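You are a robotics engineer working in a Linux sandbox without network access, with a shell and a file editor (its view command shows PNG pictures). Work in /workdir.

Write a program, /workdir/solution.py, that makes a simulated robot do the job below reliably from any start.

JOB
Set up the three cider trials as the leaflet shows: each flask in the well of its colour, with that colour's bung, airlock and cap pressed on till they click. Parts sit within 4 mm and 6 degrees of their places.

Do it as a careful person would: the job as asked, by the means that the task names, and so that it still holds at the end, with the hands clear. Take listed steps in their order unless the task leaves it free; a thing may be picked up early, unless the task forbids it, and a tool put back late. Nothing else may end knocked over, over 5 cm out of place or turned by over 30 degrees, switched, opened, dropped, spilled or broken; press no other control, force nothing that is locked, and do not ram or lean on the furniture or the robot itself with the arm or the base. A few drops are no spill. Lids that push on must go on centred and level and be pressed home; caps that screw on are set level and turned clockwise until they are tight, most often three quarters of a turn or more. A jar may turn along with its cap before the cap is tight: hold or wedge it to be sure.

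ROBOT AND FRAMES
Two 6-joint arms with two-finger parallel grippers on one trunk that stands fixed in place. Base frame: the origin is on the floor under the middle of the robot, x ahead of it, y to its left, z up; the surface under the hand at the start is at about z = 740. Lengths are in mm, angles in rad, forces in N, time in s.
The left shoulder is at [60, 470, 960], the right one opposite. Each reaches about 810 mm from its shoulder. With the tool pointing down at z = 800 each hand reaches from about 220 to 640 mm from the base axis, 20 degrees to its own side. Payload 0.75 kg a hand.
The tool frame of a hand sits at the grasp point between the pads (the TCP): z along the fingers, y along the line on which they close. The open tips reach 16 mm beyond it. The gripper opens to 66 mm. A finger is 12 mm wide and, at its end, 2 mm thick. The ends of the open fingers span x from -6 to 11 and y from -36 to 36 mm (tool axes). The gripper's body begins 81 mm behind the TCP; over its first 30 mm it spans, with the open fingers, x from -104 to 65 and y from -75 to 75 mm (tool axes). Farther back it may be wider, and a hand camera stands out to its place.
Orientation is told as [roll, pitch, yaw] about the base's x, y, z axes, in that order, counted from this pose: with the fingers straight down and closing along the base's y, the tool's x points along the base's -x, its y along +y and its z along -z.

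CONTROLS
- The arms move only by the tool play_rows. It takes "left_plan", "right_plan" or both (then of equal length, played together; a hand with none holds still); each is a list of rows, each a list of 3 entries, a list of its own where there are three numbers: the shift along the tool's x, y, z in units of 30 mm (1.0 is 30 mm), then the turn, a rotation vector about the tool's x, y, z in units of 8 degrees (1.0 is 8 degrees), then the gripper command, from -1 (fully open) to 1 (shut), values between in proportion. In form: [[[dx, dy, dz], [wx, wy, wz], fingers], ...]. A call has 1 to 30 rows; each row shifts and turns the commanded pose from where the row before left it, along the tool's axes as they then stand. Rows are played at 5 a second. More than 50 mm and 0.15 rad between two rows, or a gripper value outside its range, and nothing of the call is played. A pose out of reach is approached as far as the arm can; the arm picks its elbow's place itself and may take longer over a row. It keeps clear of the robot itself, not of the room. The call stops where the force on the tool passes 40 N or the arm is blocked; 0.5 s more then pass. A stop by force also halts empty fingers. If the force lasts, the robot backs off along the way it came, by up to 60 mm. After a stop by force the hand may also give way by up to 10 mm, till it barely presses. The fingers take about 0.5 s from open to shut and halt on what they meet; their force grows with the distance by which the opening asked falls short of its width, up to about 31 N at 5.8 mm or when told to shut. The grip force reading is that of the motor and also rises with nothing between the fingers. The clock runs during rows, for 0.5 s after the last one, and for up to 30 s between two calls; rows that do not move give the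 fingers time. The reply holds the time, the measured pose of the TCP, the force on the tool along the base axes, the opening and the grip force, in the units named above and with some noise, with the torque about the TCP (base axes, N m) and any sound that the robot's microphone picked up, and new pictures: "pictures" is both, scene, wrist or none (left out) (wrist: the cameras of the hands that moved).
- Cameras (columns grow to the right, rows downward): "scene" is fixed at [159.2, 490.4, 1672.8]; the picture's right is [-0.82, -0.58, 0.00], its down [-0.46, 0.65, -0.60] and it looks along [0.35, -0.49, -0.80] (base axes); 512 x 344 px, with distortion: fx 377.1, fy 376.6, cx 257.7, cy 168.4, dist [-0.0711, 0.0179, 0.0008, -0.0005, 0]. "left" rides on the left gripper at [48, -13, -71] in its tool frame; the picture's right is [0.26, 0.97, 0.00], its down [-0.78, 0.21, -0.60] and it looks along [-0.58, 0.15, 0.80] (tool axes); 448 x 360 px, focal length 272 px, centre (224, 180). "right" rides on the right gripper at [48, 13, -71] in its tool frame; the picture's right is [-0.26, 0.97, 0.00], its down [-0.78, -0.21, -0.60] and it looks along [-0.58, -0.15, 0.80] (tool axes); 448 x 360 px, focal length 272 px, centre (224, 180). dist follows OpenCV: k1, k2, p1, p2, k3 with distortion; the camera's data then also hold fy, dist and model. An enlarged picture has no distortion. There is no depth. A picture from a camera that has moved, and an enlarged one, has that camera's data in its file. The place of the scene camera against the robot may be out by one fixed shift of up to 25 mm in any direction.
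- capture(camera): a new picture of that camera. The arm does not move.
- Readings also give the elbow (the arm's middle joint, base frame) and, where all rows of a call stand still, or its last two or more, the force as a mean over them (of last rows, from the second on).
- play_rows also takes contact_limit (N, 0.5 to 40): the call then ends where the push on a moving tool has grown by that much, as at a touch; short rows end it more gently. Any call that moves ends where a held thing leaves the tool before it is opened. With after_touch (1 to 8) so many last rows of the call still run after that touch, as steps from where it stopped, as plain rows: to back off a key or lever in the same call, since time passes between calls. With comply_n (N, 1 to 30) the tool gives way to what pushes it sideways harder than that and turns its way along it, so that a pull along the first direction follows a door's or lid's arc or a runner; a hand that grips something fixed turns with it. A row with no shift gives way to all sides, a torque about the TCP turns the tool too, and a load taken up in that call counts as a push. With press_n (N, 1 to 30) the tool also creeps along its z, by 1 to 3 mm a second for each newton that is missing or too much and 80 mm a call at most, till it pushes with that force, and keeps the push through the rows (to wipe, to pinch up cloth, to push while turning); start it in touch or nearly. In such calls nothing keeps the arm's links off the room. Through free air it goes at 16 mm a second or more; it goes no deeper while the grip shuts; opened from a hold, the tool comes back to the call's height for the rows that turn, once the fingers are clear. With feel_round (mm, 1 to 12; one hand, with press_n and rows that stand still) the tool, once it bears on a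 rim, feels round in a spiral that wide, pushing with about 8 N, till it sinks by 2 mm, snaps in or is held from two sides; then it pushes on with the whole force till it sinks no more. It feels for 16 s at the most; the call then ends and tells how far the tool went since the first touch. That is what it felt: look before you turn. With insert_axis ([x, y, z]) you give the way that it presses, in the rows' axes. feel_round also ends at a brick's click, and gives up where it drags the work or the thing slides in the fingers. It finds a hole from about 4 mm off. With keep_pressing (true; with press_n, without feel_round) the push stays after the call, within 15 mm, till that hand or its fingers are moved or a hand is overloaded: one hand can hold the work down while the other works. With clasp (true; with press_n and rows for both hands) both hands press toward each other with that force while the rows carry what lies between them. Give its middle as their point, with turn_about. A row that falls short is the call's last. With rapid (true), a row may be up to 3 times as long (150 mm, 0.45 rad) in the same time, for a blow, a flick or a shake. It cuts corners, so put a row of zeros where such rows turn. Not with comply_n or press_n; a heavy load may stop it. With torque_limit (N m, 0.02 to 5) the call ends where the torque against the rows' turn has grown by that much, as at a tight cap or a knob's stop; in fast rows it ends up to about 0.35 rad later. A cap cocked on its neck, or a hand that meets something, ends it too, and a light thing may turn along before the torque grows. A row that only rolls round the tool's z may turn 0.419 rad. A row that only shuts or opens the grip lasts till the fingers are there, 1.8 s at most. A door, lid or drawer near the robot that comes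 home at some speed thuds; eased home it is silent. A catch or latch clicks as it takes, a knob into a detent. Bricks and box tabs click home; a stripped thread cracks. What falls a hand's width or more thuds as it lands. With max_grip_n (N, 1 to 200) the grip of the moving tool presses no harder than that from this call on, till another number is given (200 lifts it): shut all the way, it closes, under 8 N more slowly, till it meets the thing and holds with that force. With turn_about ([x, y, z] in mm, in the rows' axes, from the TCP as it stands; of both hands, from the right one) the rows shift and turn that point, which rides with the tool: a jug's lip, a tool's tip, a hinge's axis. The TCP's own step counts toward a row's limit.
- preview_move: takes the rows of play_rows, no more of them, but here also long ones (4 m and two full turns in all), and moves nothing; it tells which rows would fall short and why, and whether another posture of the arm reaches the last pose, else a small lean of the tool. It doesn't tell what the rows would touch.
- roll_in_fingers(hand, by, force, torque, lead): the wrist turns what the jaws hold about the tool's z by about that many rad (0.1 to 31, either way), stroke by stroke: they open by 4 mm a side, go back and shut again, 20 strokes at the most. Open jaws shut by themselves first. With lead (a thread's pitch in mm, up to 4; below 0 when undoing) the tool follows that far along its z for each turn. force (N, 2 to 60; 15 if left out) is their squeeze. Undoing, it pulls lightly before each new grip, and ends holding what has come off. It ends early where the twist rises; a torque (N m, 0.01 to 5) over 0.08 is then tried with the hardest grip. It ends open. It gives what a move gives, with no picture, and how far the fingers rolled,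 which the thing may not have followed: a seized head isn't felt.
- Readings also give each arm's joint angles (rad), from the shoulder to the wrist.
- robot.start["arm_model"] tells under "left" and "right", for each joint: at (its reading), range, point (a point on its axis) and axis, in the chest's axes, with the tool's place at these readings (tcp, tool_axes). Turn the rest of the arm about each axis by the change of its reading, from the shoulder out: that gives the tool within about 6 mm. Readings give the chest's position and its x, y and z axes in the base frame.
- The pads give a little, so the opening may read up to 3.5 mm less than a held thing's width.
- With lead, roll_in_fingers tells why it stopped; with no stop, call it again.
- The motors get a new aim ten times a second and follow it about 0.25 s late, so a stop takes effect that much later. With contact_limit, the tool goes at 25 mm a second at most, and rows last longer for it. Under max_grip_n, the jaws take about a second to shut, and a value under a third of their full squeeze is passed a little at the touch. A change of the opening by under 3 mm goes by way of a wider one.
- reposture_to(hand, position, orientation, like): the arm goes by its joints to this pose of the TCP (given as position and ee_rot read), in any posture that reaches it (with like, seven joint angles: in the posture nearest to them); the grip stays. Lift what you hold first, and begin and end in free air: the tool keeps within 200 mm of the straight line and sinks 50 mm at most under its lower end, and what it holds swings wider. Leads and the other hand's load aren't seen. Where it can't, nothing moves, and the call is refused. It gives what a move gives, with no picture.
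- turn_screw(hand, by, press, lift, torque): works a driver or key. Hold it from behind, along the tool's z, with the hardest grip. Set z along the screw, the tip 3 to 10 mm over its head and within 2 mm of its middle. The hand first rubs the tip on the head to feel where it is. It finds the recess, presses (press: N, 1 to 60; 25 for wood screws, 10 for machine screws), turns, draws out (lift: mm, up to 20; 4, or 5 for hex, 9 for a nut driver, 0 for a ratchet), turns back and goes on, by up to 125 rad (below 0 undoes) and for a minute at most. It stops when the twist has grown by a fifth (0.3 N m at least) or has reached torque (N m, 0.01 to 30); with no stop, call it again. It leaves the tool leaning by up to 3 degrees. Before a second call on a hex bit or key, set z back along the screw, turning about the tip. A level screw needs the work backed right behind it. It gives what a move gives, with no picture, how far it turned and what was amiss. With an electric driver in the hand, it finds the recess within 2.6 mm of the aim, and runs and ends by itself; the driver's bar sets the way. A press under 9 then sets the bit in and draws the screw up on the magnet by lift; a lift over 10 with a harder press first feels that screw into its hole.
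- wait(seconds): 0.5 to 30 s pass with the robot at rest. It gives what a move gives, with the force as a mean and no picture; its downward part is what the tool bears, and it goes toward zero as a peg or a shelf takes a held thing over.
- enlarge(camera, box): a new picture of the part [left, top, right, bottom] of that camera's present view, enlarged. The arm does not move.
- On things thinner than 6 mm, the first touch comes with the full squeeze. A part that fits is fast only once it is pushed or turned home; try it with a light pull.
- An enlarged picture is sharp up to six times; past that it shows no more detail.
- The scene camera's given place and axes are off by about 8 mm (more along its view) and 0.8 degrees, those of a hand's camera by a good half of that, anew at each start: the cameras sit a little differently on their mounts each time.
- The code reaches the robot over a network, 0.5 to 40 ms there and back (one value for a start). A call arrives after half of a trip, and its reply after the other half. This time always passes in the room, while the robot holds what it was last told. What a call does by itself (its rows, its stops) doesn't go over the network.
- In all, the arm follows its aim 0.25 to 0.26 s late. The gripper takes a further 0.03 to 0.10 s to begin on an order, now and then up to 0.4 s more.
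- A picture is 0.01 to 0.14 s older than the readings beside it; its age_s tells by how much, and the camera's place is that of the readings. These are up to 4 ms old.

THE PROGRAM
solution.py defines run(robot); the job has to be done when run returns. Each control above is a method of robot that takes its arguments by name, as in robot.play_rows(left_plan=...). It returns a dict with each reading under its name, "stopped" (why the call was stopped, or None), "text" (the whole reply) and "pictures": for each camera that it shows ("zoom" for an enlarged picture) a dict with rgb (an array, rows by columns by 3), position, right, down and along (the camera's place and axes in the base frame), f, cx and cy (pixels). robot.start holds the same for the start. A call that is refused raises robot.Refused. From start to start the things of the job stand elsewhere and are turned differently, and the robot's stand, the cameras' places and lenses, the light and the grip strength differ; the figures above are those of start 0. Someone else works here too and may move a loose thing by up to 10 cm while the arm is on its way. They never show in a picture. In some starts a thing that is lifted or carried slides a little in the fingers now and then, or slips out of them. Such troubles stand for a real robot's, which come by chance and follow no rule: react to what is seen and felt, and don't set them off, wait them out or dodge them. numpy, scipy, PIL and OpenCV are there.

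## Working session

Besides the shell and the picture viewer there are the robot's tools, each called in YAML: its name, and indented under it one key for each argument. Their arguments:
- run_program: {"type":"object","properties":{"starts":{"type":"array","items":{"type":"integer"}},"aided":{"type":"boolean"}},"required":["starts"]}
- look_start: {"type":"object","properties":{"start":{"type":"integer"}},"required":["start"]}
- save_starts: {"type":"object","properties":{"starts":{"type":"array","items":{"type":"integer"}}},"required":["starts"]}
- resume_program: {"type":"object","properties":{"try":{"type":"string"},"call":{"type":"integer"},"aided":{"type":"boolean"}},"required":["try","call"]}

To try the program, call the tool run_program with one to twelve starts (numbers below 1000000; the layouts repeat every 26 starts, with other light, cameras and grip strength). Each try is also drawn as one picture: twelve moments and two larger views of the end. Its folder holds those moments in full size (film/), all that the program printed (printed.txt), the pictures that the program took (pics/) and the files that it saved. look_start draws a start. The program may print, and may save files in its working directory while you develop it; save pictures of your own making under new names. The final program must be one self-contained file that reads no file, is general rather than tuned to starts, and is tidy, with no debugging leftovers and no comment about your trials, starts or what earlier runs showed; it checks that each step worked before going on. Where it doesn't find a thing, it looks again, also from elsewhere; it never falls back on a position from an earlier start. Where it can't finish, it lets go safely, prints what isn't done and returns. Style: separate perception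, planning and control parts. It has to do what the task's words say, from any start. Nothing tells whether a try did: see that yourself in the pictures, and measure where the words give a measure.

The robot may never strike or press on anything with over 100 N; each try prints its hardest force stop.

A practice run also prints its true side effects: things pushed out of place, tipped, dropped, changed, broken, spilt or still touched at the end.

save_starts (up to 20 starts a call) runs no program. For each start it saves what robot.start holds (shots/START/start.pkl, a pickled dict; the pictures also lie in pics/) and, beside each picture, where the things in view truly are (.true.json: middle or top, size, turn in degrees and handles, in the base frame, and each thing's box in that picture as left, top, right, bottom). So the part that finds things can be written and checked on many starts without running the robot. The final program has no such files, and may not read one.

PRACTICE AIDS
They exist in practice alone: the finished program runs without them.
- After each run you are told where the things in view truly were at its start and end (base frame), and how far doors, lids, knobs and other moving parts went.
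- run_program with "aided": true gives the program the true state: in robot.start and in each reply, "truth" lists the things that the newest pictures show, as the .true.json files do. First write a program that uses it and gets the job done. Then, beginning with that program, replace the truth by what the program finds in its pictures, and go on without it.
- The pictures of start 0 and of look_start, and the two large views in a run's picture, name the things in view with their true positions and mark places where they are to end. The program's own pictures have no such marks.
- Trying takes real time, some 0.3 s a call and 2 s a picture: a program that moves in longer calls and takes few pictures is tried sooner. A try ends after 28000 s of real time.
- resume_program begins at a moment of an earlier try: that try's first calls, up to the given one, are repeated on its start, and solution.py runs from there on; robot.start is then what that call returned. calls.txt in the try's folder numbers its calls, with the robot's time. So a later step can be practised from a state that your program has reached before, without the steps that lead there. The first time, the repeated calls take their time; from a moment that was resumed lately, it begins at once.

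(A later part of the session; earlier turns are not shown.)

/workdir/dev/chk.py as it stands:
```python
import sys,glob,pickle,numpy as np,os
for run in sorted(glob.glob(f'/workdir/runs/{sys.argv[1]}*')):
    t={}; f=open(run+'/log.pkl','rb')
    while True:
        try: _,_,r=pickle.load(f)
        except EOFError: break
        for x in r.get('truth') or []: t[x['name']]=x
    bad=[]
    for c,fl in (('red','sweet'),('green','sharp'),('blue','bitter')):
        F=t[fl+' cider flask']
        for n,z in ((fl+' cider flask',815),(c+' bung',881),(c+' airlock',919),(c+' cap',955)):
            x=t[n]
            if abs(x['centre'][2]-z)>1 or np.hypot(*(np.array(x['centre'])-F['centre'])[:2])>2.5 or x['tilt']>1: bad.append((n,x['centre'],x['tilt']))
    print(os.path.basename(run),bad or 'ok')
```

```bash
cd /workdir; python dev/chk.py 034; sed -n 1,400p runs/034_start243/notes.txt | cut -c1-220 | awk '/\[7[0-9]\]|\[8[0-9]\]|\[9[0-9]\]|\[10[0-9]\]|===|take|SETBACK/' | head -70
```

```text
034_start239 ok
034_start240 ok
034_start241 ok
034_start242 ok
034_start243 [('blue cap', [570.0, 69.0, 748.0], 0)]
034_start244 [('blue airlock', [802.0, 271.0, 756.0], 90), ('blue cap', [683.0, 391.0, 748.0], 0)]
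034_start245 ok
034_start246 ok
034_start247 ok
034_start248 ok
034_start249 ok
034_start250 ok
=== forward green airlock t=278s
take green airlock left cost 0.05 widths [32 32] sq True q [-0.83  0.78  1.4  -0.    0.98 -0.07] open 66 at [428.  75. 756.] z [-0.01  0.01 -1.  ]
=== forward red airlock t=359s
take red airlock left cost 6.21 widths [32.   38.09] sq False q [-0.64  1.17  0.66  0.01  0.78 -0.99] open 66 at [567.   1. 757.] z [ 0.41 -0.29 -0.87]
[70] slide left off [ 0.42 -1.68  3.54] [ 0.06 -0.22 -0.05] F [ 6.3 -5.1 -2.3] push None
[71] travel left n=2 to [329. 380. 804.] z [-0.  0. -1.] off [-0.96  1.69 -3.75] [-0.04  0.09 -0.19]
[72] slide left off [-1.07 -2.01  0.24] [0.14 0.14 0.09] F [0.2 0.8 1.8] push None
[73] slide left off [ 0.9  -1.17  4.84] [-0.24 -0.14  0.09] F [-5.  -0.4 26.4] push 1.6962
[74] relax left F [-0.5  0.3  5. ]
[75] open left 66 -> 65.9
[76] slide left off [-1.18  0.45 -1.4 ] [0.11 0.17 0.07] F [-0.8  0.4 -2. ] push None
[77] open left 66 -> 65.9
=== forward blue cap t=455s
[78] travel left n=2 to [614.  60. 807.] z [ 0.49 -0.13 -0.86] off [ 0.29 -0.65  5.11] [-0.1  -0.18  0.24]
[79] around left rw+ ba+ bc+
[80] close left blue cap=True  blue cap: est-true [ 7.71 -1.01 -0.11] tilt est 0.1 true 0 over seat [  74.62  177.73 -207.3 ] true rel [-49. 106.  -8.] est rel [-49.61 105.94  -8.09]
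take blue cap left cost 8.58 widths [39.   39.37] sq False q [-0.69  1.12  0.76  0.09  0.93  2.53] open 51 at [578.  68. 740.] z [ 0.3  -0.15 -0.94]
[81] open left 51 -> 51.1
[82] travel left n=1 to [575.  75. 797.] z [ 0.31 -0.15 -0.94] off [ 3.83  0.2  -0.55] [ 0.1  -0.21 -0.18]
[84] slide left off [-1.79 -0.51  0.45] [-0.25  0.09 -0.02] F [-0.7  1.4  2.1] push None
[86] settle left miss [5.33 0.53 5.55] F [-3.   5.1  4.1] bend 0.52
[87] settle left miss [5.36 2.72 4.94] F [-2.7  5.3  6.6] bend 0.56
[87] SETBACK in take: the left hand does not get where it is sent
[88] slide left off [-10.03  -5.22 -11.91] [ 1.11  1.24 -0.99] F [ 2.1 -0.7 -2.6] push None
[89] slide left off [2.67 3.49 1.21] [-0.04 -0.11  0.23] F [ 4.2 -3.4 -2. ] push None
[90] open left 66 -> 65.9
=== forward blue cap t=491s
[91] travel left n=1 to [606.  60. 779.] z [ 0.48 -0.14 -0.87] off [-1.03 -0.64 -1.79] [-0.25  0.21 -0.25]
[92] around left ba+ bc+
[93] close left blue cap=True  blue cap: est-true [ 7.92 -1.04 -0.33] tilt est 0.2 true 0 over seat [  74.71  177.74 -207.57] true rel [-49. 106.  -8.] est rel [-50.06 106.32  -8.75]
take blue cap left cost 10.40 widths [39.   39.37] sq False q [-0.69  1.12  0.75  0.09  0.93  2.53] open 51 at [578.  68. 740.] z [ 0.3  -0.15 -0.94]
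[94] open left 51 -> 51.2
[95] travel left n=2 to [570.  76. 799.] z [ 0.3  -0.15 -0.94] off [-1.15  1.9   1.12] [0.32 0.1  0.18]
[97] slide left off [-0.12 -4.39 -1.22] [-0.32  0.26  0.26] F [-6.1  5.1  0.7] push None
[99] settle left miss [ 3.75 -2.6   8.35] F [-3.2  4.2  4.7] bend 0.53
[100] settle left miss [6.71 3.26 4.33] F [-2.2  4.5  7.2] bend 0.58
[100] SETBACK in take: the left hand does not get where it is sent
[101] slide left off [ -8.24  -2.41 -10.98] [ 0.89  1.11 -0.47] F [ 1.3 -1.4 -2.5] push None
[102] slide left off [ 1.57 -0.24  1.89] [-0.34 -0.47  0.09] F [ 5.1 -3.7 -0.8] push None
[103] open left 66 -> 66.1
=== forward blue cap t=518s
[104] travel left n=1 to [602.  59. 774.] z [ 0.47 -0.12 -0.87] off [-5.67 -1.95 -6.27] [ 0.42  0.78 -0.12]
[105] around left ba+ bc+
[106] close left blue cap=True  blue cap: est-true [ 8.08 -1.11 -0.44] tilt est 0.3 true 0 over seat [  74.77  177.75 -207.72] true rel [-49. 106.  -8.] est rel [-50.3  106.59  -8.99]
take blue cap left cost 12.30 widths [39.   39.37] sq False q [-0.69  1.13  0.74  0.09  0.93  2.53] open 51 at [578.  68. 740.] z [ 0.3  -0.15 -0.94]
[107] open left 51 -> 50.9
[108] travel left n=2 to [577.  77. 795.] z [ 0.31 -0.15 -0.94] off [ 5.07  2.22 -2.07] [ 0.36 -0.4  -0.23]
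[113] SETBACK in take: the left hand does not get where it is sent
=== forward blue cap t=546s
take blue cap left cost 14.20 widths [39.   39.37] sq False q [-0.69  1.13  0.74  0.09  0.94  2.54] open 51 at [578.  68. 739.] z [ 0.3  -0.15 -0.94]
[126] SETBACK in take: the left hand does not get where it is sent
=== forward blue cap t=572s
take blue cap left cost 16.14 widths [39.   39.37] sq False q [-0.69  1.13  0.74  0.09  0.94  2.54] open 51 at [578.  68. 739.] z [ 0.3  -0.15 -0.94]
[139] SETBACK in take: the left hand does not get where it is sent
=== forward blue cap t=598s
take blue cap left cost 18.06 widths [39.   39.37] sq False q [-0.69  1.13  0.73  0.09  0.95  2.54] open 51 at [578.  68. 739.] z [ 0.3  -0.15 -0.94]
[152] SETBACK in take: the left hand does not get where it is sent
=== forward blue cap t=625s
take blue cap left cost 20.03 widths [39.   39.37] sq False q [-0.69  1.14  0.73  0.09  0.95  2.54] open 51 at [578.  68. 739.] z [ 0.3  -0.15 -0.94]
[165] SETBACK in take: the left hand does not get where it is sent
=== forward blue airlock t=653s
take blue airlock right cost 1.07 widths [32. 32.] sq False q [ 0.56  1.17  0.68  0.3   0.79 -0.96] open 44 at [639.  -2. 757.] z [ 0.3   0.43 -0.85]
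=== install green flask t=721s
take green flask right cost 0.61 widths [36 36] sq True q [ 0.3   0.76  1.24 -0.09  0.45  0.12] open 66 at [ 683. -285.  740.] z [ 0.63  0.15 -0.76]
=== install red flask t=807s
take red flask right cost 0.10 widths [36 36] sq True q [ 0.26  0.45  1.62 -0.    1.06 -0.  ] open 66 at [ 490. -356.  740.] z [ 0. -0. -1.]
take red flask left cost 0.11 widths [36 36] sq True q [-1.11  0.44  1.66 -0.    0.87  0.03] open 66 at [270.  48. 740.] z [ 0.08 -0.16 -0.98]
=== install blue flask t=950s
take blue flask right cost 0.12 widths [36 36] sq True q [ 0.97  0.38  1.76  0.01  0.83 -0.06] open 66 at [313. -97. 741.] z [ 0.09  0.15 -0.98]
=== install green bung t=1030s
```

```bash
cd /workdir; cat src/d_planning.py
```

```text
# ======================================================================================
# Planning
# ======================================================================================

ROBOT_BODY = [Solid(box((-300, 185), (-700, 700), (600, 838)))] + [
    Solid(box((-60, 150), (y - 90, y + 90), (800, 1030))) for y in (-470, 470)]
STRAY_FLASK = Solid(revolved([(140, 0), (140, SHAPES["flask"].height)]))
FINGER_GAP = 7.0
CARRYING_GAP = {"flask": 20, "bung": 30, "airlock": 30, "cap": 30}  # Over the mouth into which each is to go.
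EASY_TORQUE, MOST_TORQUE = 10.8, 11.8
TIP_CENTRE = np.array([np.mean(TIP_X), 0, TIP_Z])


class Room:
    """The table and a set of solids to keep clear of."""

    ENOUGH = 60.0

    def __init__(self, solids):
        self.solids = solids
        self.lows = np.array([solid.corners.min(axis=0) for solid in self.solids])
        self.highs = np.array([solid.corners.max(axis=0) for solid in self.solids])

    def gap(self, points, enough=ENOUGH):
        """The least distance of the points from the solids, up to what is enough."""
        lows, highs, least = self.lows - enough, self.highs + enough, enough
        for i in np.nonzero(np.all((lows < points.max(axis=0)) & (highs > points.min(axis=0)), axis=1))[0]:
            near = points[np.all((points > lows[i]) & (points < highs[i]), axis=1)]
            least = self.solids[i].distance(near).min(initial=least)
        return least

    def clearance(self, kinematics, q, opening, load=()):
        """How free an arm is; the farther a part is from the fingertips, the more room it asks for."""
        elbow, wrist, _, tool = kinematics.links(q)
        fingers, body = transform(tool, finger_skin(opening)), transform(tool, BODY_SKIN)
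        gaps = [self.gap(fingers), fingers[:, 2].min() - TABLE + 8,
                self.gap(body) - 4, body[:, 2].min() - TABLE - 4,
                self.gap(np.linspace((elbow + wrist) / 2, wrist, 6), 2 * self.ENOUGH) - FOREARM_RADIUS - 8]
        if len(load):
            carried = transform(tool, load)
            gaps += [self.gap(carried), carried[:, 2].min() - TABLE]
        return min(gaps)


@dataclass(eq=False)
class Grip:
    """The tool's pose in a round thing's frame, up to a spin about the thing's axis.

    The fingers come down at least as far apart as the opening, and shut to between the two widths.
    """
    pose: np.ndarray
    widths: tuple
    opening: float
    cost: float = 0.0
    square: bool = True


def grips_on(width, floor, overshoot, tilts, flips=(0,)):
    """Grips square to the axis, whose fingertips end at the floor's height and reach a little past it."""
    grips = []
    for tilt, flip in itertools.product(np.array(tilts) * DEG, flips):
        axes = leaning(0, tilt) @ turn_z(flip * np.pi)
        tip = np.array([overshoot, 0, np.ptp(TIP_X) / 2]) * np.sin(tilt) + UP * floor
        grips.append(Grip(make_pose(tip - axes @ TIP_CENTRE, axes), (width, width), width + 2 * FINGER_GAP))
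    return grips


GRIPS = {
    "flask": grips_on(36, 104, 12, range(0, 61, 5)),
    "bung": grips_on(34, 19, 7, range(0, 56, 5)) + grips_on(34, 19.5, 7, (130, 135, 140), flips=(0, 1)),
    "cap": grips_on(39, 3.5, 7, range(0, 56, 5)) + grips_on(39, 6.5, 7, (130, 135, 140), flips=(0, 1)),
    "airlock": grips_on(32, 44, 9, range(10, 91, 5), flips=(0, 1)),
}

# Where else a part can be held: the height of a point on its axis, the tool's tilts from the axis, the angle of
# the closing line from square to the axis (both in degrees), the width there, and a cost.
HOLDS = {
    "flask": [],
    "bung": [(24, range(0, 66, 5), 0, 34, 0.5), (22, range(70, 151, 10), 0, 34, 4.0),
             (20, range(155, 176, 10), 0, 34, 6.0), (8, range(70, 181, 10), 0, 24.8, 5.0),
             (14.5, range(70, 111, 10), 90, 29, 5.0)],
    "cap": [(10, range(0, 66, 5), 0, 39, 0.5), (8, range(70, 151, 10), 0, 39, 4.0),
            (6, range(155, 176, 10), 0, 39, 6.0), (8, range(70, 111, 10), 90, 16, 5.0)],
    "airlock": [*((height, range(30, 151, 10), 0, 32, 0.5) for height in (39, 49, 60, 70)),
                (21, range(60, 151, 5), 0, 15.6, 1.0), (8, range(60, 121, 10), 0, 7.6, 3.0)],
}


@functools.cache
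def makeshift_grips(kind):
    """Grips that only serve to move a part: on any hold, also askew or with one finger close by."""
    skin, grips = np.vstack([solid.surface(3) for solid in SHAPES[kind].body]), []
    for height, tilts, closing, width, cost in HOLDS[kind]:
        for tilt, roll in itertools.product(tilts, range(0, 360, 10)):
            axes = leaning(0, tilt * DEG) @ turn_z(roll * DEG)
            skew = abs(np.arcsin(min(abs(axes[2, 1]), 1)) / DEG - closing)
            pose = make_pose(UP * height - axes @ (TIP_CENTRE - 4.5 * UP), axes)
            local = transform(inverse(pose), skin)
            between = local[covered(FINGER_END[:, ::2], local[:, ::2], 0.0), 1]
            spare = np.ptp(between) - width
            for gaps in ((6, 6), (2, 8), (8, 2)) if skew < 36 and -2 < spare < 14 else ():
                low, high = between.min() - gaps[0], between.max() + gaps[1]
                price = cost + 0.1 * abs(spare) + (skew / 24) ** 2 + 1.5 * (gaps[0] != gaps[1])
                if high - low < FULL_OPENING and (tilt % 180 or roll == 0):
                    grips.append(Grip(shifted(pose, axes[:, 1] * (low + high) / 2), (width, width + max(spare, 0)),
                                      high - low, price, square=False))
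    return grips


@dataclass
class Stance:
    """A hand holding a thing at one place, and how wide it can open there."""
    hand: str
    grip: Grip
    pose: np.ndarray
    tool: np.ndarray
    q: np.ndarray
    opening: float
    cost: float


class Site:
    """A place of a thing, with the best stance there for each hand and grip."""

    GOOD_CLEARANCE = 10.0

    def __init__(self, world, kind, pose, room, grips=None, pressing=False, spins=None, least_clearance=2.0, floor=1.0):
        self.world, self.room, self.least_clearance, self.floor = world, room, least_clearance, TABLE + floor
        self.grips = GRIPS[kind] if grips is None else grips
        if spins is None:
            spins = np.arange(-150, -29, 3) if is_lying(pose) else np.arange(0, 360, 7.5)
        self.poses = pose @ make_pose(axes=turn_z(np.array(spins) * DEG))
        self.tools = self.poses @ np.reshape([grip.pose for grip in self.grips], (-1, 1, 4, 4))
        self.rise = 45.0 + (WELL_DEPTH if kind == "flask" else 0)
        common = 3.2 * self.tools[..., 2, 1] ** 2 + 0.5 * (1 - self.tools[..., 2, 2] ** 2) * (1 + pressing)
        common += np.array([grip.cost for grip in self.grips])[:, None]
        for mishap in world.mishaps:
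            common += 2.0 * np.all(np.abs(self.tools - mishap)[..., 2:] < [0.25, 15], axis=(-1, -2))
        self.postures, self.costs, self.stances = {}, {}, {}
        for hand, arm in world.arms.items():
            q, above = arm.posture(self.tools), arm.posture(backed_out(self.tools, self.rise))
            cost = common + arm.kinematics.strain(q, pressing) + 0.5 * np.abs(q - above).max(axis=-1)
            if kind == "flask":
                torque = arm.kinematics.gravity(q, SHAPES[kind].mass)[..., 1]
                cost += np.where(pressing & (torque > MOST_TORQUE), np.inf, (torque - EASY_TORQUE).clip(0) ** 2)
            self.postures[hand], self.costs[hand] = q, np.nan_to_num(cost, nan=np.inf, posinf=np.inf)

    def bounds(self, hand):
        return self.costs[hand].min(axis=1)

    def stance(self, hand, index):
        if (hand, index) not in self.stances:
            best = None
            for spin in np.argsort(self.costs[hand][index]):
                if self.costs[hand][index, spin] >= (best.cost if best else np.inf):
                    break
                best = cheapest(best, self.tried(hand, index, spin))
            self.stances[hand, index] = best
        return self.stances[hand, index]

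    def tried(self, hand, index, spin):
        arm, grip, tool = self.world.arms[hand], self.grips[index], self.tools[index, spin]
        q = self.postures[hand][index, spin]

        def clearance(opening):
            if transform(tool, finger_skin(opening))[:, 2].min() < self.floor:
                return -np.inf
            least = self.room.clearance(arm.kinematics, q, opening)
            for distance in (20, self.rise) if least > self.least_clearance else ():
                above = arm.kinematics.solve(backed_out(tool, distance))
                least = min(least, self.room.clearance(arm.kinematics, above, opening))
            return least

        least = clearance(grip.opening)
        if least < self.least_clearance:
            return None
        openings = (opening for opening in (FULL_OPENING, min(grip.opening + 8, FULL_OPENING))
                    if clearance(opening) > min(least, self.GOOD_CLEARANCE) - 0.5)
        cost = self.costs[hand][index, spin] + 2 * (max(self.GOOD_CLEARANCE - least, 0) / 8) ** 2 + max(-least, 0)
        return Stance(hand, grip, self.poses[spin], tool, q, next(openings, grip.opening), cost)


@dataclass
class Transfer:
    """The stances in which one hand takes a thing and, unless it is to go onto the table, puts it home."""
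    take: Stance
    bring: Stance = None

    @property
    def cost(self):
        return self.take.cost + (self.bring.cost if self.bring else 0.0)


def cheapest(*options):
    return min(filter(None, options), key=lambda option: option.cost, default=None)


def transfer_bounds(*sites):
    return sorted((bound, hand, index) for hand in HANDS
                  for index, bound in enumerate(sum(site.bounds(hand) for site in sites)))


def best_transfer(*sites, limit=np.inf):
    """The best hand and grip for one site, or for two one after the other; None if they cost over the limit."""
    best = None
    for bound, hand, index in transfer_bounds(*sites):
        if bound >= limit:
            break
        stances = list(itertools.takewhile(bool, (site.stance(hand, index) for site in sites)))
        if len(stances) == len(sites) and Transfer(*stances).cost < limit:
            best = Transfer(*stances)
            limit = best.cost
    return best


class Roadmap:
    """Finds a short free path for one arm, through raised postures or, if need be, through random ones.

    A flask is kept upright, and as low as the rack allows, so that it would not fall far.
    """

    MARGIN = 24.0
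    SKIMMING = 8.0  # A flask's foot may pass over things by this much closer than the margin.
    HEIGHTS = (870, 930, 990, 1050, 1110)

    def __init__(self, world, hand, room, goal, tight_way):
        self.room, self.arm, self.tight_way = room, world.arms[hand], tight_way
        self.kinematics, self.load, self.flask = self.arm.kinematics, world.carried_skin(hand), None
        if (held := world.held_by(hand)) and held.kind == "flask":
            self.flask = world.local_pose(held)
            self.low = TABLE + RACK_HEIGHT + CARRYING_GAP["flask"] + inverse(self.flask)[2, 3]
            self.load = transform(self.flask, np.maximum(held.shape.skin, [-np.inf, -np.inf, self.SKIMMING]))
        self.nodes, self.legs = [self.kinematics.solve(self.arm.tool()), goal], {}
        self.ends = [(self.kinematics.forward(q)[:3, 3], self.clearance(q)) for q in self.nodes]

    def clearance(self, q):
        return self.room.clearance(self.kinematics, q, self.arm.state.opening, self.load)

    def is_free(self, q):
        """Near its ends a path may be as tight as they are."""
        position = self.kinematics.forward(q)[:3, 3]
        needs = (gap - 2 + 0.2 * max(norm(position - at) - self.tight_way, 0) for at, gap in self.ends)
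        return self.clearance(q) >= min(self.MARGIN, *needs)

    def upright(self, postures, heights=None):
        """The postures, turned about the tool so that a held flask stands upright, and then at the heights."""
        if self.flask is None:
            return postures
        tools = self.kinematics.forward(postures)
        for tool in tools:
            tool[:3, :3] = shortest_turn(tool[:3, :3] @ self.flask[:3, 2], UP) @ tool[:3, :3]
        if heights is not None:
            tools[:, 2, 3] = heights
        return self.kinematics.solve(tools)

    def add(self, postures):
        postures = self.upright(np.reshape(postures, (-1, 6)))
        self.nodes += [q for q in postures[self.kinematics.allows(postures)] if self.is_free(q)]

    def raised(self, q):
        """The posture at greater heights, drawn in as far as it must be."""
        tool, inward = self.kinematics.forward(q), -turn_z(q[0])[:, 0] * np.arange(0, 200, 20)[:, None]
        for height in self.HEIGHTS:
            postures = self.arm.posture(shifted(tool, inward + UP * (height - tool[2, 3])))
            if height > tool[2, 3] + 25:
                yield from postures[np.abs(postures - q).max(axis=1) < 1.3][:1]

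    def lowered(self, start, goal):
        """Postures at the height for carrying a flask, spread between the two and some way around them."""
        first, last = sorted([start, goal], key=lambda q: q[0])
        for waist in np.arange(first[0] - 0.25, last[0] + 0.3, 0.1):
            q = np.array([waist, *(np.interp(waist, (first[0], last[0]), ends) for ends in zip(first[1:], last[1:]))])
            tool, outward = self.kinematics.forward(q), turn_z(waist)[:, 0] * np.arange(-200, 161, 40)[:, None]
            yield self.arm.posture(shifted(tool, outward + UP * (self.low - tool[2, 3])))

    def heights(self, postures):
        return self.kinematics.forward(np.array(postures))[:, 2, 3]

    def free_leg(self, a, b):
        """Postures from one to the other by the joints; None if the arm cannot go that way."""
        count = int(self.kinematics.effort(a, b) / 20) + 2
        leg = np.vstack([a, self.upright(np.linspace(a, b, count), np.linspace(*self.heights([a, b]), count))[1:]])
        if self.flask is not None:
            torques = self.kinematics.gravity(leg, SHAPES["flask"].mass)[:, 1]
            if not (self.kinematics.allows(leg[1:], slack=0.1).all() and np.abs(np.diff(leg, axis=0)).max() < 0.4
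                    and torques.max() < max(MOST_TORQUE, torques[0], torques[-1]) + 0.1):
                return None
        return leg if all(map(self.is_free, leg[1:-1])) else None

    def search(self):
        """Tries the shortest path that is left, again and again, till all its legs are free."""
        nodes = np.array(self.nodes)
        lengths = self.kinematics.effort(*np.broadcast_arrays(nodes[:, None], nodes)) + 40
        if self.flask is not None:
            rises = (self.heights(nodes) - self.low).clip(0)
            lengths *= 1 + (rises[:, None] + rises) / 80
        while True:
            distances, following = dijkstra(lengths.T, indices=1, return_predecessors=True)
            if np.isinf(distances[0]):
                return None
            node, legs = 0, []
            while node != 1:
                pair = node, following[node]
                if pair not in self.legs:
< truncated lines 305-396 >
...irst.cost - 2
            return first if self.best_spot(thing, first.take.hand, first.take.grip, limit) else direct
        return first

    def next_to_move(self, parts):
        """The easiest to take of those parts that would be awkward later, and of those that crowd them."""
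        parts = [part for part in parts if part.place == "table" and self.world.things["well", part.colour].place]

        @functools.cache
        def cost(part):
            transfer = self.pick_up(part)
            return transfer.cost if transfer else np.inf

        awkward = [part for part in parts if not self.direct_transfer(part, self.later_room(part))[1]]
        cramped = [transform(self.world.pose(part), part.shape.skin) for part in awkward if cost(part) > 3]
        crowding = [part for part in parts if any(Room(self.world.solids_of(part)).gap(skin) < 25 for skin in cramped)]
        return min(awkward + crowding, key=cost, default=None)

    def free_spots(self, thing, grip, room):
        """Resting poses that suit a grip, in front of the rack and beside it, and how crowded each one is."""
        middle, tilts = self.world.rack_middle(), RESTING_TILTS[thing.kind]
        lean = angle_between(grip.pose[:3, 2], -UP) / DEG
        tilt = next((tilt for tilt in tilts if abs(lean - tilt) < 61), tilts[0])
        azimuths = azimuths_for(tilt, 12)
        step = 50 if len(azimuths) > 1 else 30
        ys = np.arange(max(middle[1] - self.BESIDE_RACK, -480), min(middle[1] + self.BESIDE_RACK, 480), step)
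        for x, y in itertools.product(np.arange(270, middle[0] + 100, step), ys):
            for azimuth in azimuths:
                pose = resting_pose(thing.kind, (x, y), azimuth, tilt=tilt)
                gap = room.gap(transform(pose, thing.shape.skin))
                if gap > 14:
                    yield pose, max(45 - gap, 0) / 20

    def best_spot(self, thing, hand, grip, limit=np.inf):
        """The stance in which to leave a thing on the table for the best way on to its seat; or None."""
        now, later = self.room(without=[thing]), self.later_room(thing)
        seat, options, best = self.seat_site(thing, later), [], None
        for pose, crowding in self.free_spots(thing, grip, Room(now.solids + later.solids)):
            spot = Site(self.world, thing.kind, pose, now, [grip], spins=range(0, 360, 10), floor=-5.0)
            if np.isfinite(spot.bounds(hand)[0]):
                again = Site(self.world, thing.kind, pose, later, spins=[-90] if is_lying(pose) else range(0, 360, 15))
                onward = min(transfer_bounds(again, seat)[0][0], self.DEAD_END)
                options.append((crowding + spot.bounds(hand)[0] + onward, crowding, spot, again))
        for bound, crowding, spot, again in sorted(options, key=lambda option: option[0])[:80]:
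            if bound < limit - (0.3 if best else 0) and (stance := spot.stance(hand, 0)):
                onward = best_transfer(again, seat, limit=self.DEAD_END)
                cost = crowding + stance.cost + (onward.cost if onward else self.DEAD_END)
                if cost < limit:
                    best, limit = stance, cost
        return best

    def put_away(self, thing):
        """The best stance in which to leave a held thing on the table, as it lies in the fingers; or None."""
        width = self.world.arms[thing.place].state.opening + 2
        grip = Grip(inverse(self.world.local_pose(thing)), (width, width), min(width + 2 * FINGER_GAP, FULL_OPENING))
        return self.best_spot(thing, thing.place, grip)

    # ---- paths

    def drawn_in(self, flask):
        """Where a hand must first slide a flask that stands too far out for the shoulder to lift it; or None."""
        arm, room = self.world.arms[flask.place], self.room()
        tool, skin = shifted(arm.tool(), 3 * UP), self.world.carried_skin(flask.place)
        inward = azimuth_of(arm.kinematics.shoulder - tool[:3, 3])
        for length, turn in itertools.product(range(0, 161, 10), np.array([0, 25, -25, 50, -50]) * DEG):
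            way = shifted(tool, np.outer(np.linspace(0.3, 1, 4) * length, turn_z(inward + turn)[:, 0]))
            if arm.kinematics.gravity(arm.kinematics.solve(way[-1]), flask.shape.mass)[1] < MOST_TORQUE - 0.1:
                if length == 0 or all(room.gap(transform(pose, skin)) > 5 for pose in way):
                    return way[-1] if length else None
        return None

    def route(self, hand, goal):
        """The legs of a free path to the goal, or None."""
        room = self.room(arm=other(hand))
        return Roadmap(self.world, hand, room, goal, 0).path() or Roadmap(self.world, hand, room, goal, 70).path()

    def parking(self, hand):
        tool = make_pose([330, 500 * SIDE[hand], 1060], leaning(0, 0))
        return self.world.arms[hand].kinematics.solve(tool)

    def is_clear(self, hand):
        arm = self.world.arms[hand]
        q = arm.kinematics.solve(arm.tool())
        return self.room().clearance(arm.kinematics, q, arm.state.opening, self.world.carried_skin(hand)) > 16

    def in_the_way(self, hand, q, other_arm=None):
        """Whether the other arm is close to this posture of the hand."""
        other_arm = other_arm or Room(self.world.arm_solids(other(hand)))
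        elbow, wrist, _, tool = self.world.arms[hand].kinematics.links(q)
        return min(other_arm.gap(transform(tool, OPEN_HAND_SKIN)),
                   other_arm.gap(np.linspace(elbow, wrist, 8), 100) - FOREARM_RADIUS) < 50

    # ---- looking

    def views_of(self, hand, centre, distance):
        """Poses of the tool with the centre in the camera's view, and the lines of sight."""
        azimuth, tilt, flip, aim, length = (values.ravel() for values in np.meshgrid(
            np.arange(0, 360, 15) * DEG, np.arange(-30, 61, 15) * DEG, (0, np.pi),
            np.array([18, 33, 46]) * DEG, distance * np.array([0.85, 1, 1.3, 1.7, 2.2])))
        axes = turn_z(azimuth) @ turn_y(-tilt) @ FINGERS_DOWN @ turn_z(flip)
        eye = self.world.arms[hand].mount()[:3, 3]
        local = np.column_stack([-np.sin(aim), np.full(len(aim), -eye[1] / 110), np.cos(aim)])
        sight_lines = np.einsum("nij,nj->ni", axes, local) * length[:, None]
        tools = make_pose(centre - sight_lines - axes @ eye, axes)
        reached = np.isfinite(self.world.arms[hand].posture(tools)[:, 0])
        return tools[reached], sight_lines[reached]

    def leaflet_views(self):
        """High postures over the rack's near side, from which each hand sees what stands behind it from two sides."""
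        rack = self.world.rack_middle()
        for hand, slant in itertools.product(HANDS, (25 * DEG, 3 * DEG)):
            arm = self.world.arms[hand]
            tools, sight_lines = self.views_of(hand, rack + [270, 0, 70], 330)
            postures = arm.posture(tools)
            cost = arm.kinematics.strain(postures, False) + np.linalg.norm(sight_lines, axis=1) / 200
            cost += 6 * np.abs(np.arctan2(sight_lines[:, 1], sight_lines[:, 0]) + SIDE[hand] * slant)
            cost += 100 * ((tools[:, 2, 3] < 990) | (np.abs(rack[0] - 45 - tools[:, 0, 3]) > 85))
            if cost.min(initial=100) < 100:
                yield hand, postures[cost.argmin()]

    def rough_shares(self, thing, scene, eyes):
        """About how much of a thing the scene lets one see from each eye."""
        marks = np.vstack(thing.shape.marks)
        probes = transform(self.world.pose(thing), marks[np.linspace(0, len(marks) - 1, 9).astype(int)])
        return 1 - np.mean([np.any([solid.hides(probe, eyes, 0) for solid in scene.solids], axis=0)
                            for probe in probes], axis=0)

    def path_to_view(self, hand, things, near=None, across=None, elevations=(15, 75), distance=150):
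        """A path to a posture from which the hand's camera sees the things, or None: close to the posture
        near, from about the given distance, and if it can, square to the level direction across."""
        world, arm = self.world, self.world.arms[hand]
        centre = np.mean([world.mark_centre(thing) for thing in things], axis=0)
        tools, sight_lines = self.views_of(hand, centre, distance)
        postures, lengths = arm.posture(tools), np.linalg.norm(sight_lines, axis=1)
        elevation = np.arcsin(-sight_lines[:, 2] / lengths) / DEG
        cost = 0.3 * np.abs(postures - (arm.state.q if near is None else near)) @ [2, 2, 2, 1, 1, 0.7]
        cost += 0.3 * arm.kinematics.strain(postures, False) + 0.7 * lengths / distance
        cost += np.maximum(elevations[0] - elevation, elevation - elevations[1]).clip(0) / 8
        # Someone may have moved a loose flask since it was seen, so the hand had better stay above those nearby.
        cost += 1.2 * np.any([STRAY_FLASK.at(world.pose(flask)).distance(tools[:, :3, 3]) < 30
                              for flask in world.loose_flasks()], axis=0)
        if across is not None:
            cost += 5 * (sight_lines @ across / lengths) ** 2

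        def with_shares(cost, shares):
            return cost + 5 * np.sum(np.maximum(0.9 - np.array(shares), 0), axis=0)

        scenes = [world.scene_for(thing, hand) for thing in things]
        hopes = with_shares(cost, [self.rough_shares(*pair, centre - sight_lines) for pair in zip(things, scenes)])
        room, other_arm = self.room(), Room(world.arm_solids(other(hand)))
        free = (i for i in np.argsort(hopes) if not self.in_the_way(hand, postures[i], other_arm)
                and room.clearance(arm.kinematics, postures[i], arm.state.opening) > 18)
        views = []
        for i in itertools.islice(free, 120):
            shares = [world.share_in_sight(thing, hand, tools[i], scene=scene) for thing, scene in zip(things, scenes)]
            if min(shares) > 0.35:
                views.append((with_shares(cost[i], shares), i))
            if len(views) > 20:
                break
        paths = (self.route(hand, postures[i]) for _, i in sorted(views)[:8])
        return next(filter(None, paths), None)

    def window(self, hand, points):
        """The part of the camera's view to enlarge for these points, or None if that gains little."""
        arm = self.world.arms[hand]
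        pixels = arm.lens.project(arm.camera(), points).clip(0, arm.lens.size)
        half = max((np.ptp(pixels, axis=0) / arm.lens.size).max(), 1 / 6) * arm.lens.size / 2
        if half[0] > 0.35 * arm.lens.size[0]:
            return None
        middle = ((pixels.min(axis=0) + pixels.max(axis=0)) / 2).clip(half, arm.lens.size - half)
        return [int(round(value)) for value in (*(middle - half), *(middle + half))]


@dataclass(eq=False)
class View:
    """A posture from which to look at the table, and how well it shows each cell of that."""
    hand: str
    q: np.ndarray
    quality: np.ndarray


class Search:
    """Chooses views of the table by the chance that they show the things that are missing."""

    CELLS = box(np.arange(215, 800, 25), np.arange(-675, 676, 25), (TABLE + 10,))
    LEAST_PROMISE = 0.0012

    def __init__(self, planner, things):
        self.planner, self.world = planner, planner.world
        self.cells, self.chances = self.CELLS.copy(), {}
        for ledge in self.world.ledges():
            self.cells[ledge.distance(self.CELLS - 5 * UP) < 0, 2] = ledge.top + 10
        for thing in things:
            chance = np.ones(len(self.cells))
            if thing.may_have_tumbled:
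                chance += 100 * np.exp(-0.5 * (np.linalg.norm(self.cells - thing.last_seen, axis=1) / 90) ** 2)
            self.chances[thing] = np.outer((0, 1) if thing.kind == "flask" else (1, 0.2), chance / chance.sum())
        self.views = [view for hand in HANDS for view in self.scattered_views(hand)]

    def scattered_views(self, hand):
        """Easy postures high over the hand's side of the table; other ones for each search."""
        arm = self.world.arms[hand]
        x, y, z, turn, tilt = self.planner.random.uniform((230, -30, 1000, -90, -15), (570, 630, 1060, 90, 28),
                                                          (1500, 5)).T
        positions = np.column_stack([x, y * SIDE[hand], z])
        outward = positions - arm.kinematics.shoulder
        tools = make_pose(positions, leaning(np.arctan2(outward[:, 1], outward[:, 0]) + turn * DEG, tilt * DEG))
        postures = arm.posture(tools)
        easy = arm.kinematics.strain(postures, False) < 1.2
        return [View(hand, q, self.quality(hand, tool, [])) for q, tool in zip(postures[easy], tools[easy])]

    def quality(self, hand, tool, solids):
        """How well a small part in each cell would be seen from above, and a flask's label from the side."""
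        arm = self.world.arms[hand]
        camera, solids = tool @ arm.mount(), finger_solids(tool, FULL_OPENING) + solids
        eye = camera[:3, 3]

        def sight(points, margin):
            seen = arm.lens.contains(arm.lens.project(camera, points), 15 + 2.5 * margin)
            for solid in solids:
                seen[seen] = ~solid.hides(eye, points[seen], margin)
            distance = np.linalg.norm(points - eye, axis=1)
            return seen, distance, (eye[2] - points[:, 2]) / distance

        seen, distance, steepness = sight(self.cells, 4)
        for_parts = seen * np.clip((620 - distance) / 200, 0, 1) * (steepness > 0.55)
        seen, distance, steepness = sight(self.cells + 45 * UP, 9)
        for_flasks = seen * np.clip((750 - distance) / 250, 0, 1) * np.clip((0.82 - steepness) / 0.1, 0, 1)
        return np.array([for_parts, for_flasks])

    def next_view(self, hands):
        """The hand and the posture that promise most, or None when little is left to see."""
        missing = [chance for thing, chance in self.chances.items() if not thing.place]
        chance, room, best = np.mean(missing, axis=0), self.planner.room(), None
        opaque = self.world.furniture() + [solid for t in self.world.known() for solid in self.world.solids_of(t)]

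        def promise(view):
            travel = np.abs(view.q - self.world.arms[view.hand].state.q).sum()
            return (chance * view.quality).sum() / (1 + 0.12 * travel)

        # A view can only get worse by what stands in the room, so only the most hopeful need a closer check.
        for view in sorted((view for view in self.views if view.hand in hands), key=promise, reverse=True):
            if promise(view) <= (promise(best) if best else self.LEAST_PROMISE):
                break
            kinematics = self.world.arms[view.hand].kinematics
            free = room.clearance(kinematics, view.q, FULL_OPENING) > 25
            view.quality = free * self.quality(view.hand, kinematics.forward(view.q), opaque)
            if promise(view) > (promise(best) if best else self.LEAST_PROMISE):
                best = view
        if best is None:
            return None
        self.views.remove(best)
        for chance in self.chances.values():
            chance *= 1 - 0.75 * best.quality
        return best.hand, best.q
```

```bash
cd /workdir; cat src/e_control.py
```

```text
# ======================================================================================
# Control
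# ======================================================================================

class Setback(Exception):
    """A step did not work out; it may be tried again."""


class Arm:
    """Moves one arm. Its aim, the commanded posture, runs ahead of the joints by their sag and friction."""

    OWN_SAG = np.array([0, 3.6, 1.5, 28, 5.9, 0]) * 1e-3
    LOAD_SAG = np.array([0, 4.7, 6.0, 60, 19, 0]) * 1e-3
    FRICTION = np.array([4.5, 1.3, 3.3, 1.3, 1.5, 4.0]) * 1e-3
    FRICTION_PER_TORQUE = np.array([0, 1.6, 0.7, 0, 0, 0]) * 1e-3
    MOST_MISS = 22.0  # A hand that ends farther than this from where it was sent is held up.

    def __init__(self, robot, hand):
        self.robot, self.world, self.hand = robot, robot.world, hand
        self.model = self.world.arms[hand]
        self.kinematics = self.model.kinematics
        self.aim, self.borne, self.fingers = None, 0.0, -1.0

    @property
    def q(self):
        return self.model.state.q

    @property
    def opening(self):
        return self.model.state.opening

    def read(self, reply):
        q = self.kinematics.solve(read_pose(reply, self.hand))
        rough = self.kinematics.from_reading(reply[f"{self.hand}_joint angles"])
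        if not np.abs(q - rough).max() < 0.03:
            q = rough
        if self.aim is None:
            self.aim = self.aim_at_rest(q, self.borne)
        self.model.take(ArmState(q, reply[f"{self.hand}_opening"], self.kinematics.gravity(q, self.borne)))

    # ---- the joints' softness

    def aim_at_rest(self, q, load):
        """The aim that would hold the posture if there were no friction."""
        own = self.kinematics.gravity(q, 0.0)
        return q - self.OWN_SAG * own - self.LOAD_SAG * (self.kinematics.gravity(q, load) - own)

    def friction(self, q):
        """How far the aim must run ahead of each joint before that moves."""
        return self.FRICTION + self.FRICTION_PER_TORQUE * np.abs(self.kinematics.gravity(q, self.borne))

    def lag(self):
        return self.aim - self.aim_at_rest(self.q, self.borne)

    def got_to(self, q):
        return norm((self.kinematics.forward(q) - self.kinematics.forward(self.q))[:3, 3]) < self.MOST_MISS

    # ---- rows

    def within_reach(self, postures):
        if np.isnan(postures).any():
            raise Setback(f"the {self.hand} hand cannot reach that far")
        return postures

    def row(self, step=np.eye(4)):
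        return [(step[:3, 3] / 30).tolist(), (rotation_vector(step) / (8 * DEG)).round(8).tolist(), self.fingers]

    def rows_through(self, aims):
        poses, rows = self.kinematics.forward(aims), []
        for before, after in zip(poses, poses[1:]):
            step = inverse(before) @ after
            parts = int(max(norm(step[:3, 3]) / 48, norm(rotation_vector(step)) / 0.145)) + 1
            stations = [blend(before, after, share) for share in np.linspace(0, 1, parts + 1)]
            rows += [self.row(inverse(a) @ b) for a, b in zip(stations, stations[1:])]
        return rows + [self.row()]

    def play(self, aims):
        """Takes the aim through these, and notices if the arm is stopped or a held thing is gone."""
        aims = self.within_reach(np.array([self.aim, *aims]))
        rows = self.rows_through(aims)
        for part in np.array_split(np.arange(len(rows)), -(-len(rows) // 30)):
            reply = self.robot.call("play_rows", **{f"{self.hand}_plan": [rows[i] for i in part]}, pictures="none")
            held = self.world.held_by(self.hand)
            if held and self.opening < 3:
                self.world.lost(held)
                self.borne, self.aim = 0.0, self.aim_at_rest(self.q, 0.0)
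                raise Setback(f"the {held} slipped out of the fingers")
            if reply["stopped"]:
                self.aim = self.aim_at_rest(self.q, self.borne)
                raise Setback(f"the {self.hand} hand was stopped: {reply['stopped']}")
        self.aim = aims[-1]

    def set_opening(self, opening):
        self.fingers = float(np.clip(1 - 2 * opening / FULL_OPENING, -1, 1))
        self.play([])

    # ---- moves by the joints

    def aims_for(self, path, lag):
        """The aims that take the joints through the readings, and the lag that they have come to at the end."""
        aims, path = [], np.array(path)
        for step, friction, aim in zip(np.diff([self.q, *path], axis=0), self.friction(path),
                                       self.aim_at_rest(path, self.borne)):
            lag = np.clip(lag + 6 * step, -friction, friction)
            aims.append(aim + lag)
        return np.array(aims), lag

    def aims_without_turn(self, path, lag, point):
        """Like aims_for, but only a point of the tool keeps to the path, and the commanded axes stay as they are.

        As the joints' lags change, the tool will then truly turn, and the path is bent to allow for that.
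        If it would turn by much, the plain aims are the better ones.
        """
        axes, tools = self.kinematics.forward(self.aim)[:3, :3], self.kinematics.forward(np.array(path))
        turn, points = np.zeros(3), tools[:, :3, :3] @ point + tools[:, :3, 3]
        for _ in range(40):
            turned = rotation(turn) @ tools[:, :3, :3]
            aims, last_lag = self.aims_for(self.kinematics.solve(make_pose(points - turned @ point, turned)), lag)
            _, wrists, _, aimed = self.kinematics.links(self.within_reach(aims))
            turn += 0.1 * rotation_vector(axes @ aimed[-1, :3, :3].T)
        if norm(turn) > 1.5 * DEG:
            return self.aims_for(path, lag)
        return self.kinematics.solve(make_pose(wrists + self.kinematics.hand * axes[:, 2], axes)), last_lag

    def follow(self, path, push=None, point=None):
        """Goes through joint readings: in free air, or in touch and bearing down with the push.

        If only a point of the tool matters, the rows are mere shifts, which repeat far better than turns.
        """
        lag = self.lag()
        self.borne = self.world.load(self.hand) - (push or 0) / GRAVITY
        aims, lag = self.aims_for(path, lag) if point is None else self.aims_without_turn(path, lag, point)
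        self.play(aims)
        if push is None and self.got_to(path[-1]):
            # A joint that has just run trails by its friction, any other by no more; the rest is the model's error.
            friction = self.friction(self.q)
            lag = np.where(np.abs(lag) > 0.9 * friction, lag, self.lag().clip(-friction, friction))
            self.aim = self.aim_at_rest(self.q, self.borne) + lag

    def paced(self, start, poses, pace):
        """Joint readings from the start through true poses, at most pace mm apart, eased in and out."""
        readings = self.model.reading_for(np.array(poses), self.world.load(self.hand))
        corners = np.vstack([start, self.within_reach(readings)])
        effort = np.cumsum([0, *(self.kinematics.efforts(corners, lever=300) + 1e-6)])
        count = int(effort[-1] / pace) + 1
        speed = np.convolve(np.ones(count), np.ones(3 if count > 2 else 1))
        stations = np.cumsum(speed) / speed.sum() * effort[-1]
        return [*np.column_stack([np.interp(stations, effort, joint) for joint in corners.T])]

    def travel(self, legs):
        """Goes along the legs of a path, each a row of true postures, and back if it is held up; tells which."""
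        path, pace = [self.q], 30 if self.world.held_by(self.hand) else 45
        for leg in legs:
            path += self.paced(path[-1], self.kinematics.forward(leg[1:]), pace)
        self.follow(path[1:])
        if not (arrived := self.got_to(path[-1])):
            self.follow(path[-2::-1])
        return arrived

    def slide(self, goal, push=None):
        """Goes straight to a true pose."""
        start = self.model.tool()
        count = int(norm(goal[:3, 3] - start[:3, 3]) / 25) + 1
        poses = [blend(start, goal, (i + 1) / count) for i in range(count)]
        self.follow(self.paced(self.q, poses, pace=12), push)

    def back_out(self, distance):
        """Raises the open hand along its pads."""
        self.get_to(backed_out(self.model.tool(), distance))

    def rise(self, height):
        self.get_to(shifted(self.model.tool(), UP * height))

    def get_to(self, goal):
        """Slides to a pose, and once more if a push that was left over has used up much of the way."""
        self.slide(goal)
        if norm(goal[:3, 3] - self.model.tool()[:3, 3]) > 12:
            self.slide(goal)

    def relax(self):
        """Stops pushing and stops bearing, and stays where it is."""
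        self.borne = 0.0
        self.play([self.aim_at_rest(self.q, 0.0)])

    # ---- fine moves

    def unturned(self, goal, point):
        """The tool with its axes as they are, and with one of its points where the goal has it."""
        tool = self.model.tool()
        return shifted(tool, transform(goal, point) - transform(tool, point))

    def shift(self, goal, point, push):
        """Takes a point of the tool to where the goal has it."""
        self.follow(self.paced(self.q, [self.unturned(goal, point)], pace=12), push, point)

    def run_in(self, goal):
        """The shift to a pose a little above the goal, from which waist, shoulder and elbow all have
        some way to run, the last two in the sense in which they would go on downwards."""
        size = 2.0 if self.borne > 0.2 else 1.0
        starts = shifted(backed_out(goal, 6 * size), circle(2.2 * size, 0, 24))
        q = self.kinematics.solve(goal)
        strokes = ((q - self.kinematics.solve(starts)) / self.friction(q))[:, :3]
        strokes *= np.sign(q - self.kinematics.solve(shifted(goal, UP)))[:3] * [0, 1, 1] + [1, 0, 0]
        strokes[:, 0] = np.abs(strokes[:, 0])
        return starts[np.nan_to_num(strokes.min(axis=1), nan=-9).argmax(), :3, 3] - goal[:3, 3]

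    def settle(self, goal, point, tolerance):
        """Comes down to a true pose till a point of the tool is within the tolerance of its place there.

        Each try takes the same run-in, so that friction holds the joints back alike and the miss can be made good.
        """
        run_in = self.run_in(goal)
        if norm(rotation_vector(goal @ inverse(self.model.tool()))) > 2 * DEG:
            self.slide(shifted(goal, run_in))
        held_up = []
        for allowance in (1, 1, 1, 1.2, 1.5, 2):
            end, path = self.unturned(goal, point), [self.q]
            for share in (1, 1, 0.6, 0.25, 0):
                path += self.paced(path[-1], [shifted(end, share * run_in)], pace=12)
            self.follow(path[1:], point=point)
            miss = transform(goal, point) - transform(self.model.tool(), point)
            held_up.append(miss[2] < -3)
            if norm(miss / tolerance) < allowance or sum(held_up[-2:]) == 2:
                break
        if norm(miss / tolerance) > 2.5:
            raise Setback(f"the {self.hand} hand does not get where it is sent")


class Robot:
    """The two arms and their cameras; every reply goes into the world model."""

    def __init__(self, robot, world):
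        self.robot, self.world = robot, world
        self.arms = {hand: Arm(self, hand) for hand in HANDS}
        self.read(robot.start)

    def read(self, reply):
        for hand, arm in self.arms.items():
            if f"{hand}_position" in reply:
                arm.read(reply)
        if re.search("snap|click", str(reply.get("heard"))):
            self.world.heard_click()

    def call(self, control, **arguments):
        try:
            reply = getattr(self.robot, control)(**arguments)
        except self.robot.Refused as refusal:
            raise Setback(f"{control} was refused: {refusal}") from refusal
        self.read(reply)
        return reply

    def picture(self, hand, window=None):
        """A new picture of a hand's camera, or an enlarged one of a window of its view."""
        if window is None:
            data = self.call("capture", camera=hand)["pictures"][hand]
        else:
            data = self.call("enlarge", camera=hand, box=window)["pictures"]["zoom"]
        return Picture(hand, data, {name: arm.state for name, arm in self.world.arms.items()})
```

```bash
cd /workdir; sed -n 303,398p src/d_planning.py
```

```text
                pair = node, following[node]
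                if pair not in self.legs:
                    self.legs[pair] = self.free_leg(*nodes[list(pair)])
                if self.legs[pair] is None:
                    lengths[pair] = lengths[pair[::-1]] = np.inf
                    break
                legs.append(self.legs[pair])
                node = pair[1]
            else:
                return legs

    def path(self):
        start, goal = self.nodes
        if np.isnan(self.nodes).any():
            return None
        self.add([q for anchor in (start, (start + goal) / 2, goal) for q in self.raised(anchor)])
        if self.flask is not None:
            self.add(list(self.lowered(start, goal)))
        if legs := self.search():
            return legs
        random = np.random.default_rng(0)
        for spread, anchor in itertools.product((0.12, 0.3), (start, (start + goal) / 2, goal)):
            self.add(anchor + random.normal(0, spread, (20, 6)))
        return self.search()


class Planner:
    """Decides, from the world model alone, how things are taken, where they go and how to look."""

    DETOUR_COST, DEAD_END = 3.0, 10.0
    ROLLING_MARGIN = 5.0
    BESIDE_RACK = 430.0  # The table surely reaches this far to either side of the rack's middle.

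    def __init__(self, world):
        self.world, self.random = world, np.random.default_rng(0)

    def room(self, without=(), arm=None):
        """The furniture, the things that no hand holds, and an arm if one is named. Airlocks roll off at a touch."""
        solids = ROBOT_BODY + self.world.furniture() + (self.world.arm_solids(arm) if arm else [])
        for thing in self.world.known():
            if thing not in without and (thing.place not in HANDS or thing.place == arm):
                rolls = thing.kind == "airlock" and thing.place == "table"
                solids += [solid.grown(self.ROLLING_MARGIN * rolls) for solid in self.world.solids_of(thing)]
        for thing in self.world.things.values():
            if thing.kind == "flask" and not thing.place and thing.may_have_tumbled:
                solids.append(STRAY_FLASK.at(make_pose(thing.last_seen)))
            elif self.world.may_be_in_seat(thing):
                solids += [solid.grown(5) for solid in self.world.solids_of(thing, self.world.seat(thing))]
        return Room(solids)

    def later_room(self, thing):
        """The room as it may be when the thing's turn has come, with the stacks built that high."""
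        solids = ROBOT_BODY + self.world.furniture()
        for neighbour in self.world.known("stand", *STACK):
            if neighbour is not thing:
                level = STACK.index(neighbour.kind) if neighbour.kind in STACK else np.inf
                if level <= STACK.index(thing.kind):
                    solids += self.world.solids_of(neighbour, self.world.seat(neighbour))
                if level >= STACK.index(thing.kind) and neighbour.place == "table":
                    solids += self.world.solids_of(neighbour)
        return Room(solids)

    # ---- taking things to their places

    def site_of(self, thing, room, **options):
        return Site(self.world, thing.kind, self.world.pose(thing), room, **options)

    def seat_site(self, thing, room):
        return Site(self.world, thing.kind, self.world.seat(thing), room, pressing=True)

    def direct_transfer(self, thing, room):
        """The best way straight to the seat, and whether it is so good that none by the table can be better."""
        seat = self.seat_site(thing, room)
        direct, ideal = best_transfer(self.site_of(thing, room), seat), best_transfer(seat)
        return direct, not ideal or bool(direct) and direct.cost < ideal.cost + self.DETOUR_COST

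    def pick_up(self, thing):
        """The easiest way to take a thing, whatever the grip; or None."""
        room = self.room(without=[thing])
        plain = best_transfer(self.site_of(thing, room, grips=[
            grip for grip in GRIPS[thing.kind] if thing.kind != "airlock" or abs(grip.pose[2, 2]) < 0.7]))
        if plain and plain.cost < 1.5:
            return plain
        site = self.site_of(thing, room, grips=makeshift_grips(thing.kind), least_clearance=-7.0, floor=0.0)
        return best_transfer(site, limit=plain.cost if plain else np.inf) or plain

    def next_transfer(self, thing):
        """The thing's way to its seat, or the first part of a better one by a spot on the table."""
        direct, good = self.direct_transfer(thing, self.room(without=[thing]))
        if good:
            return direct
        first = self.pick_up(thing)
        if first and direct:
            limit = direct.cost - first.cost - 2
            return first if self.best_spot(thing, first.take.hand, first.take.grip, limit) else direct
        return first
```

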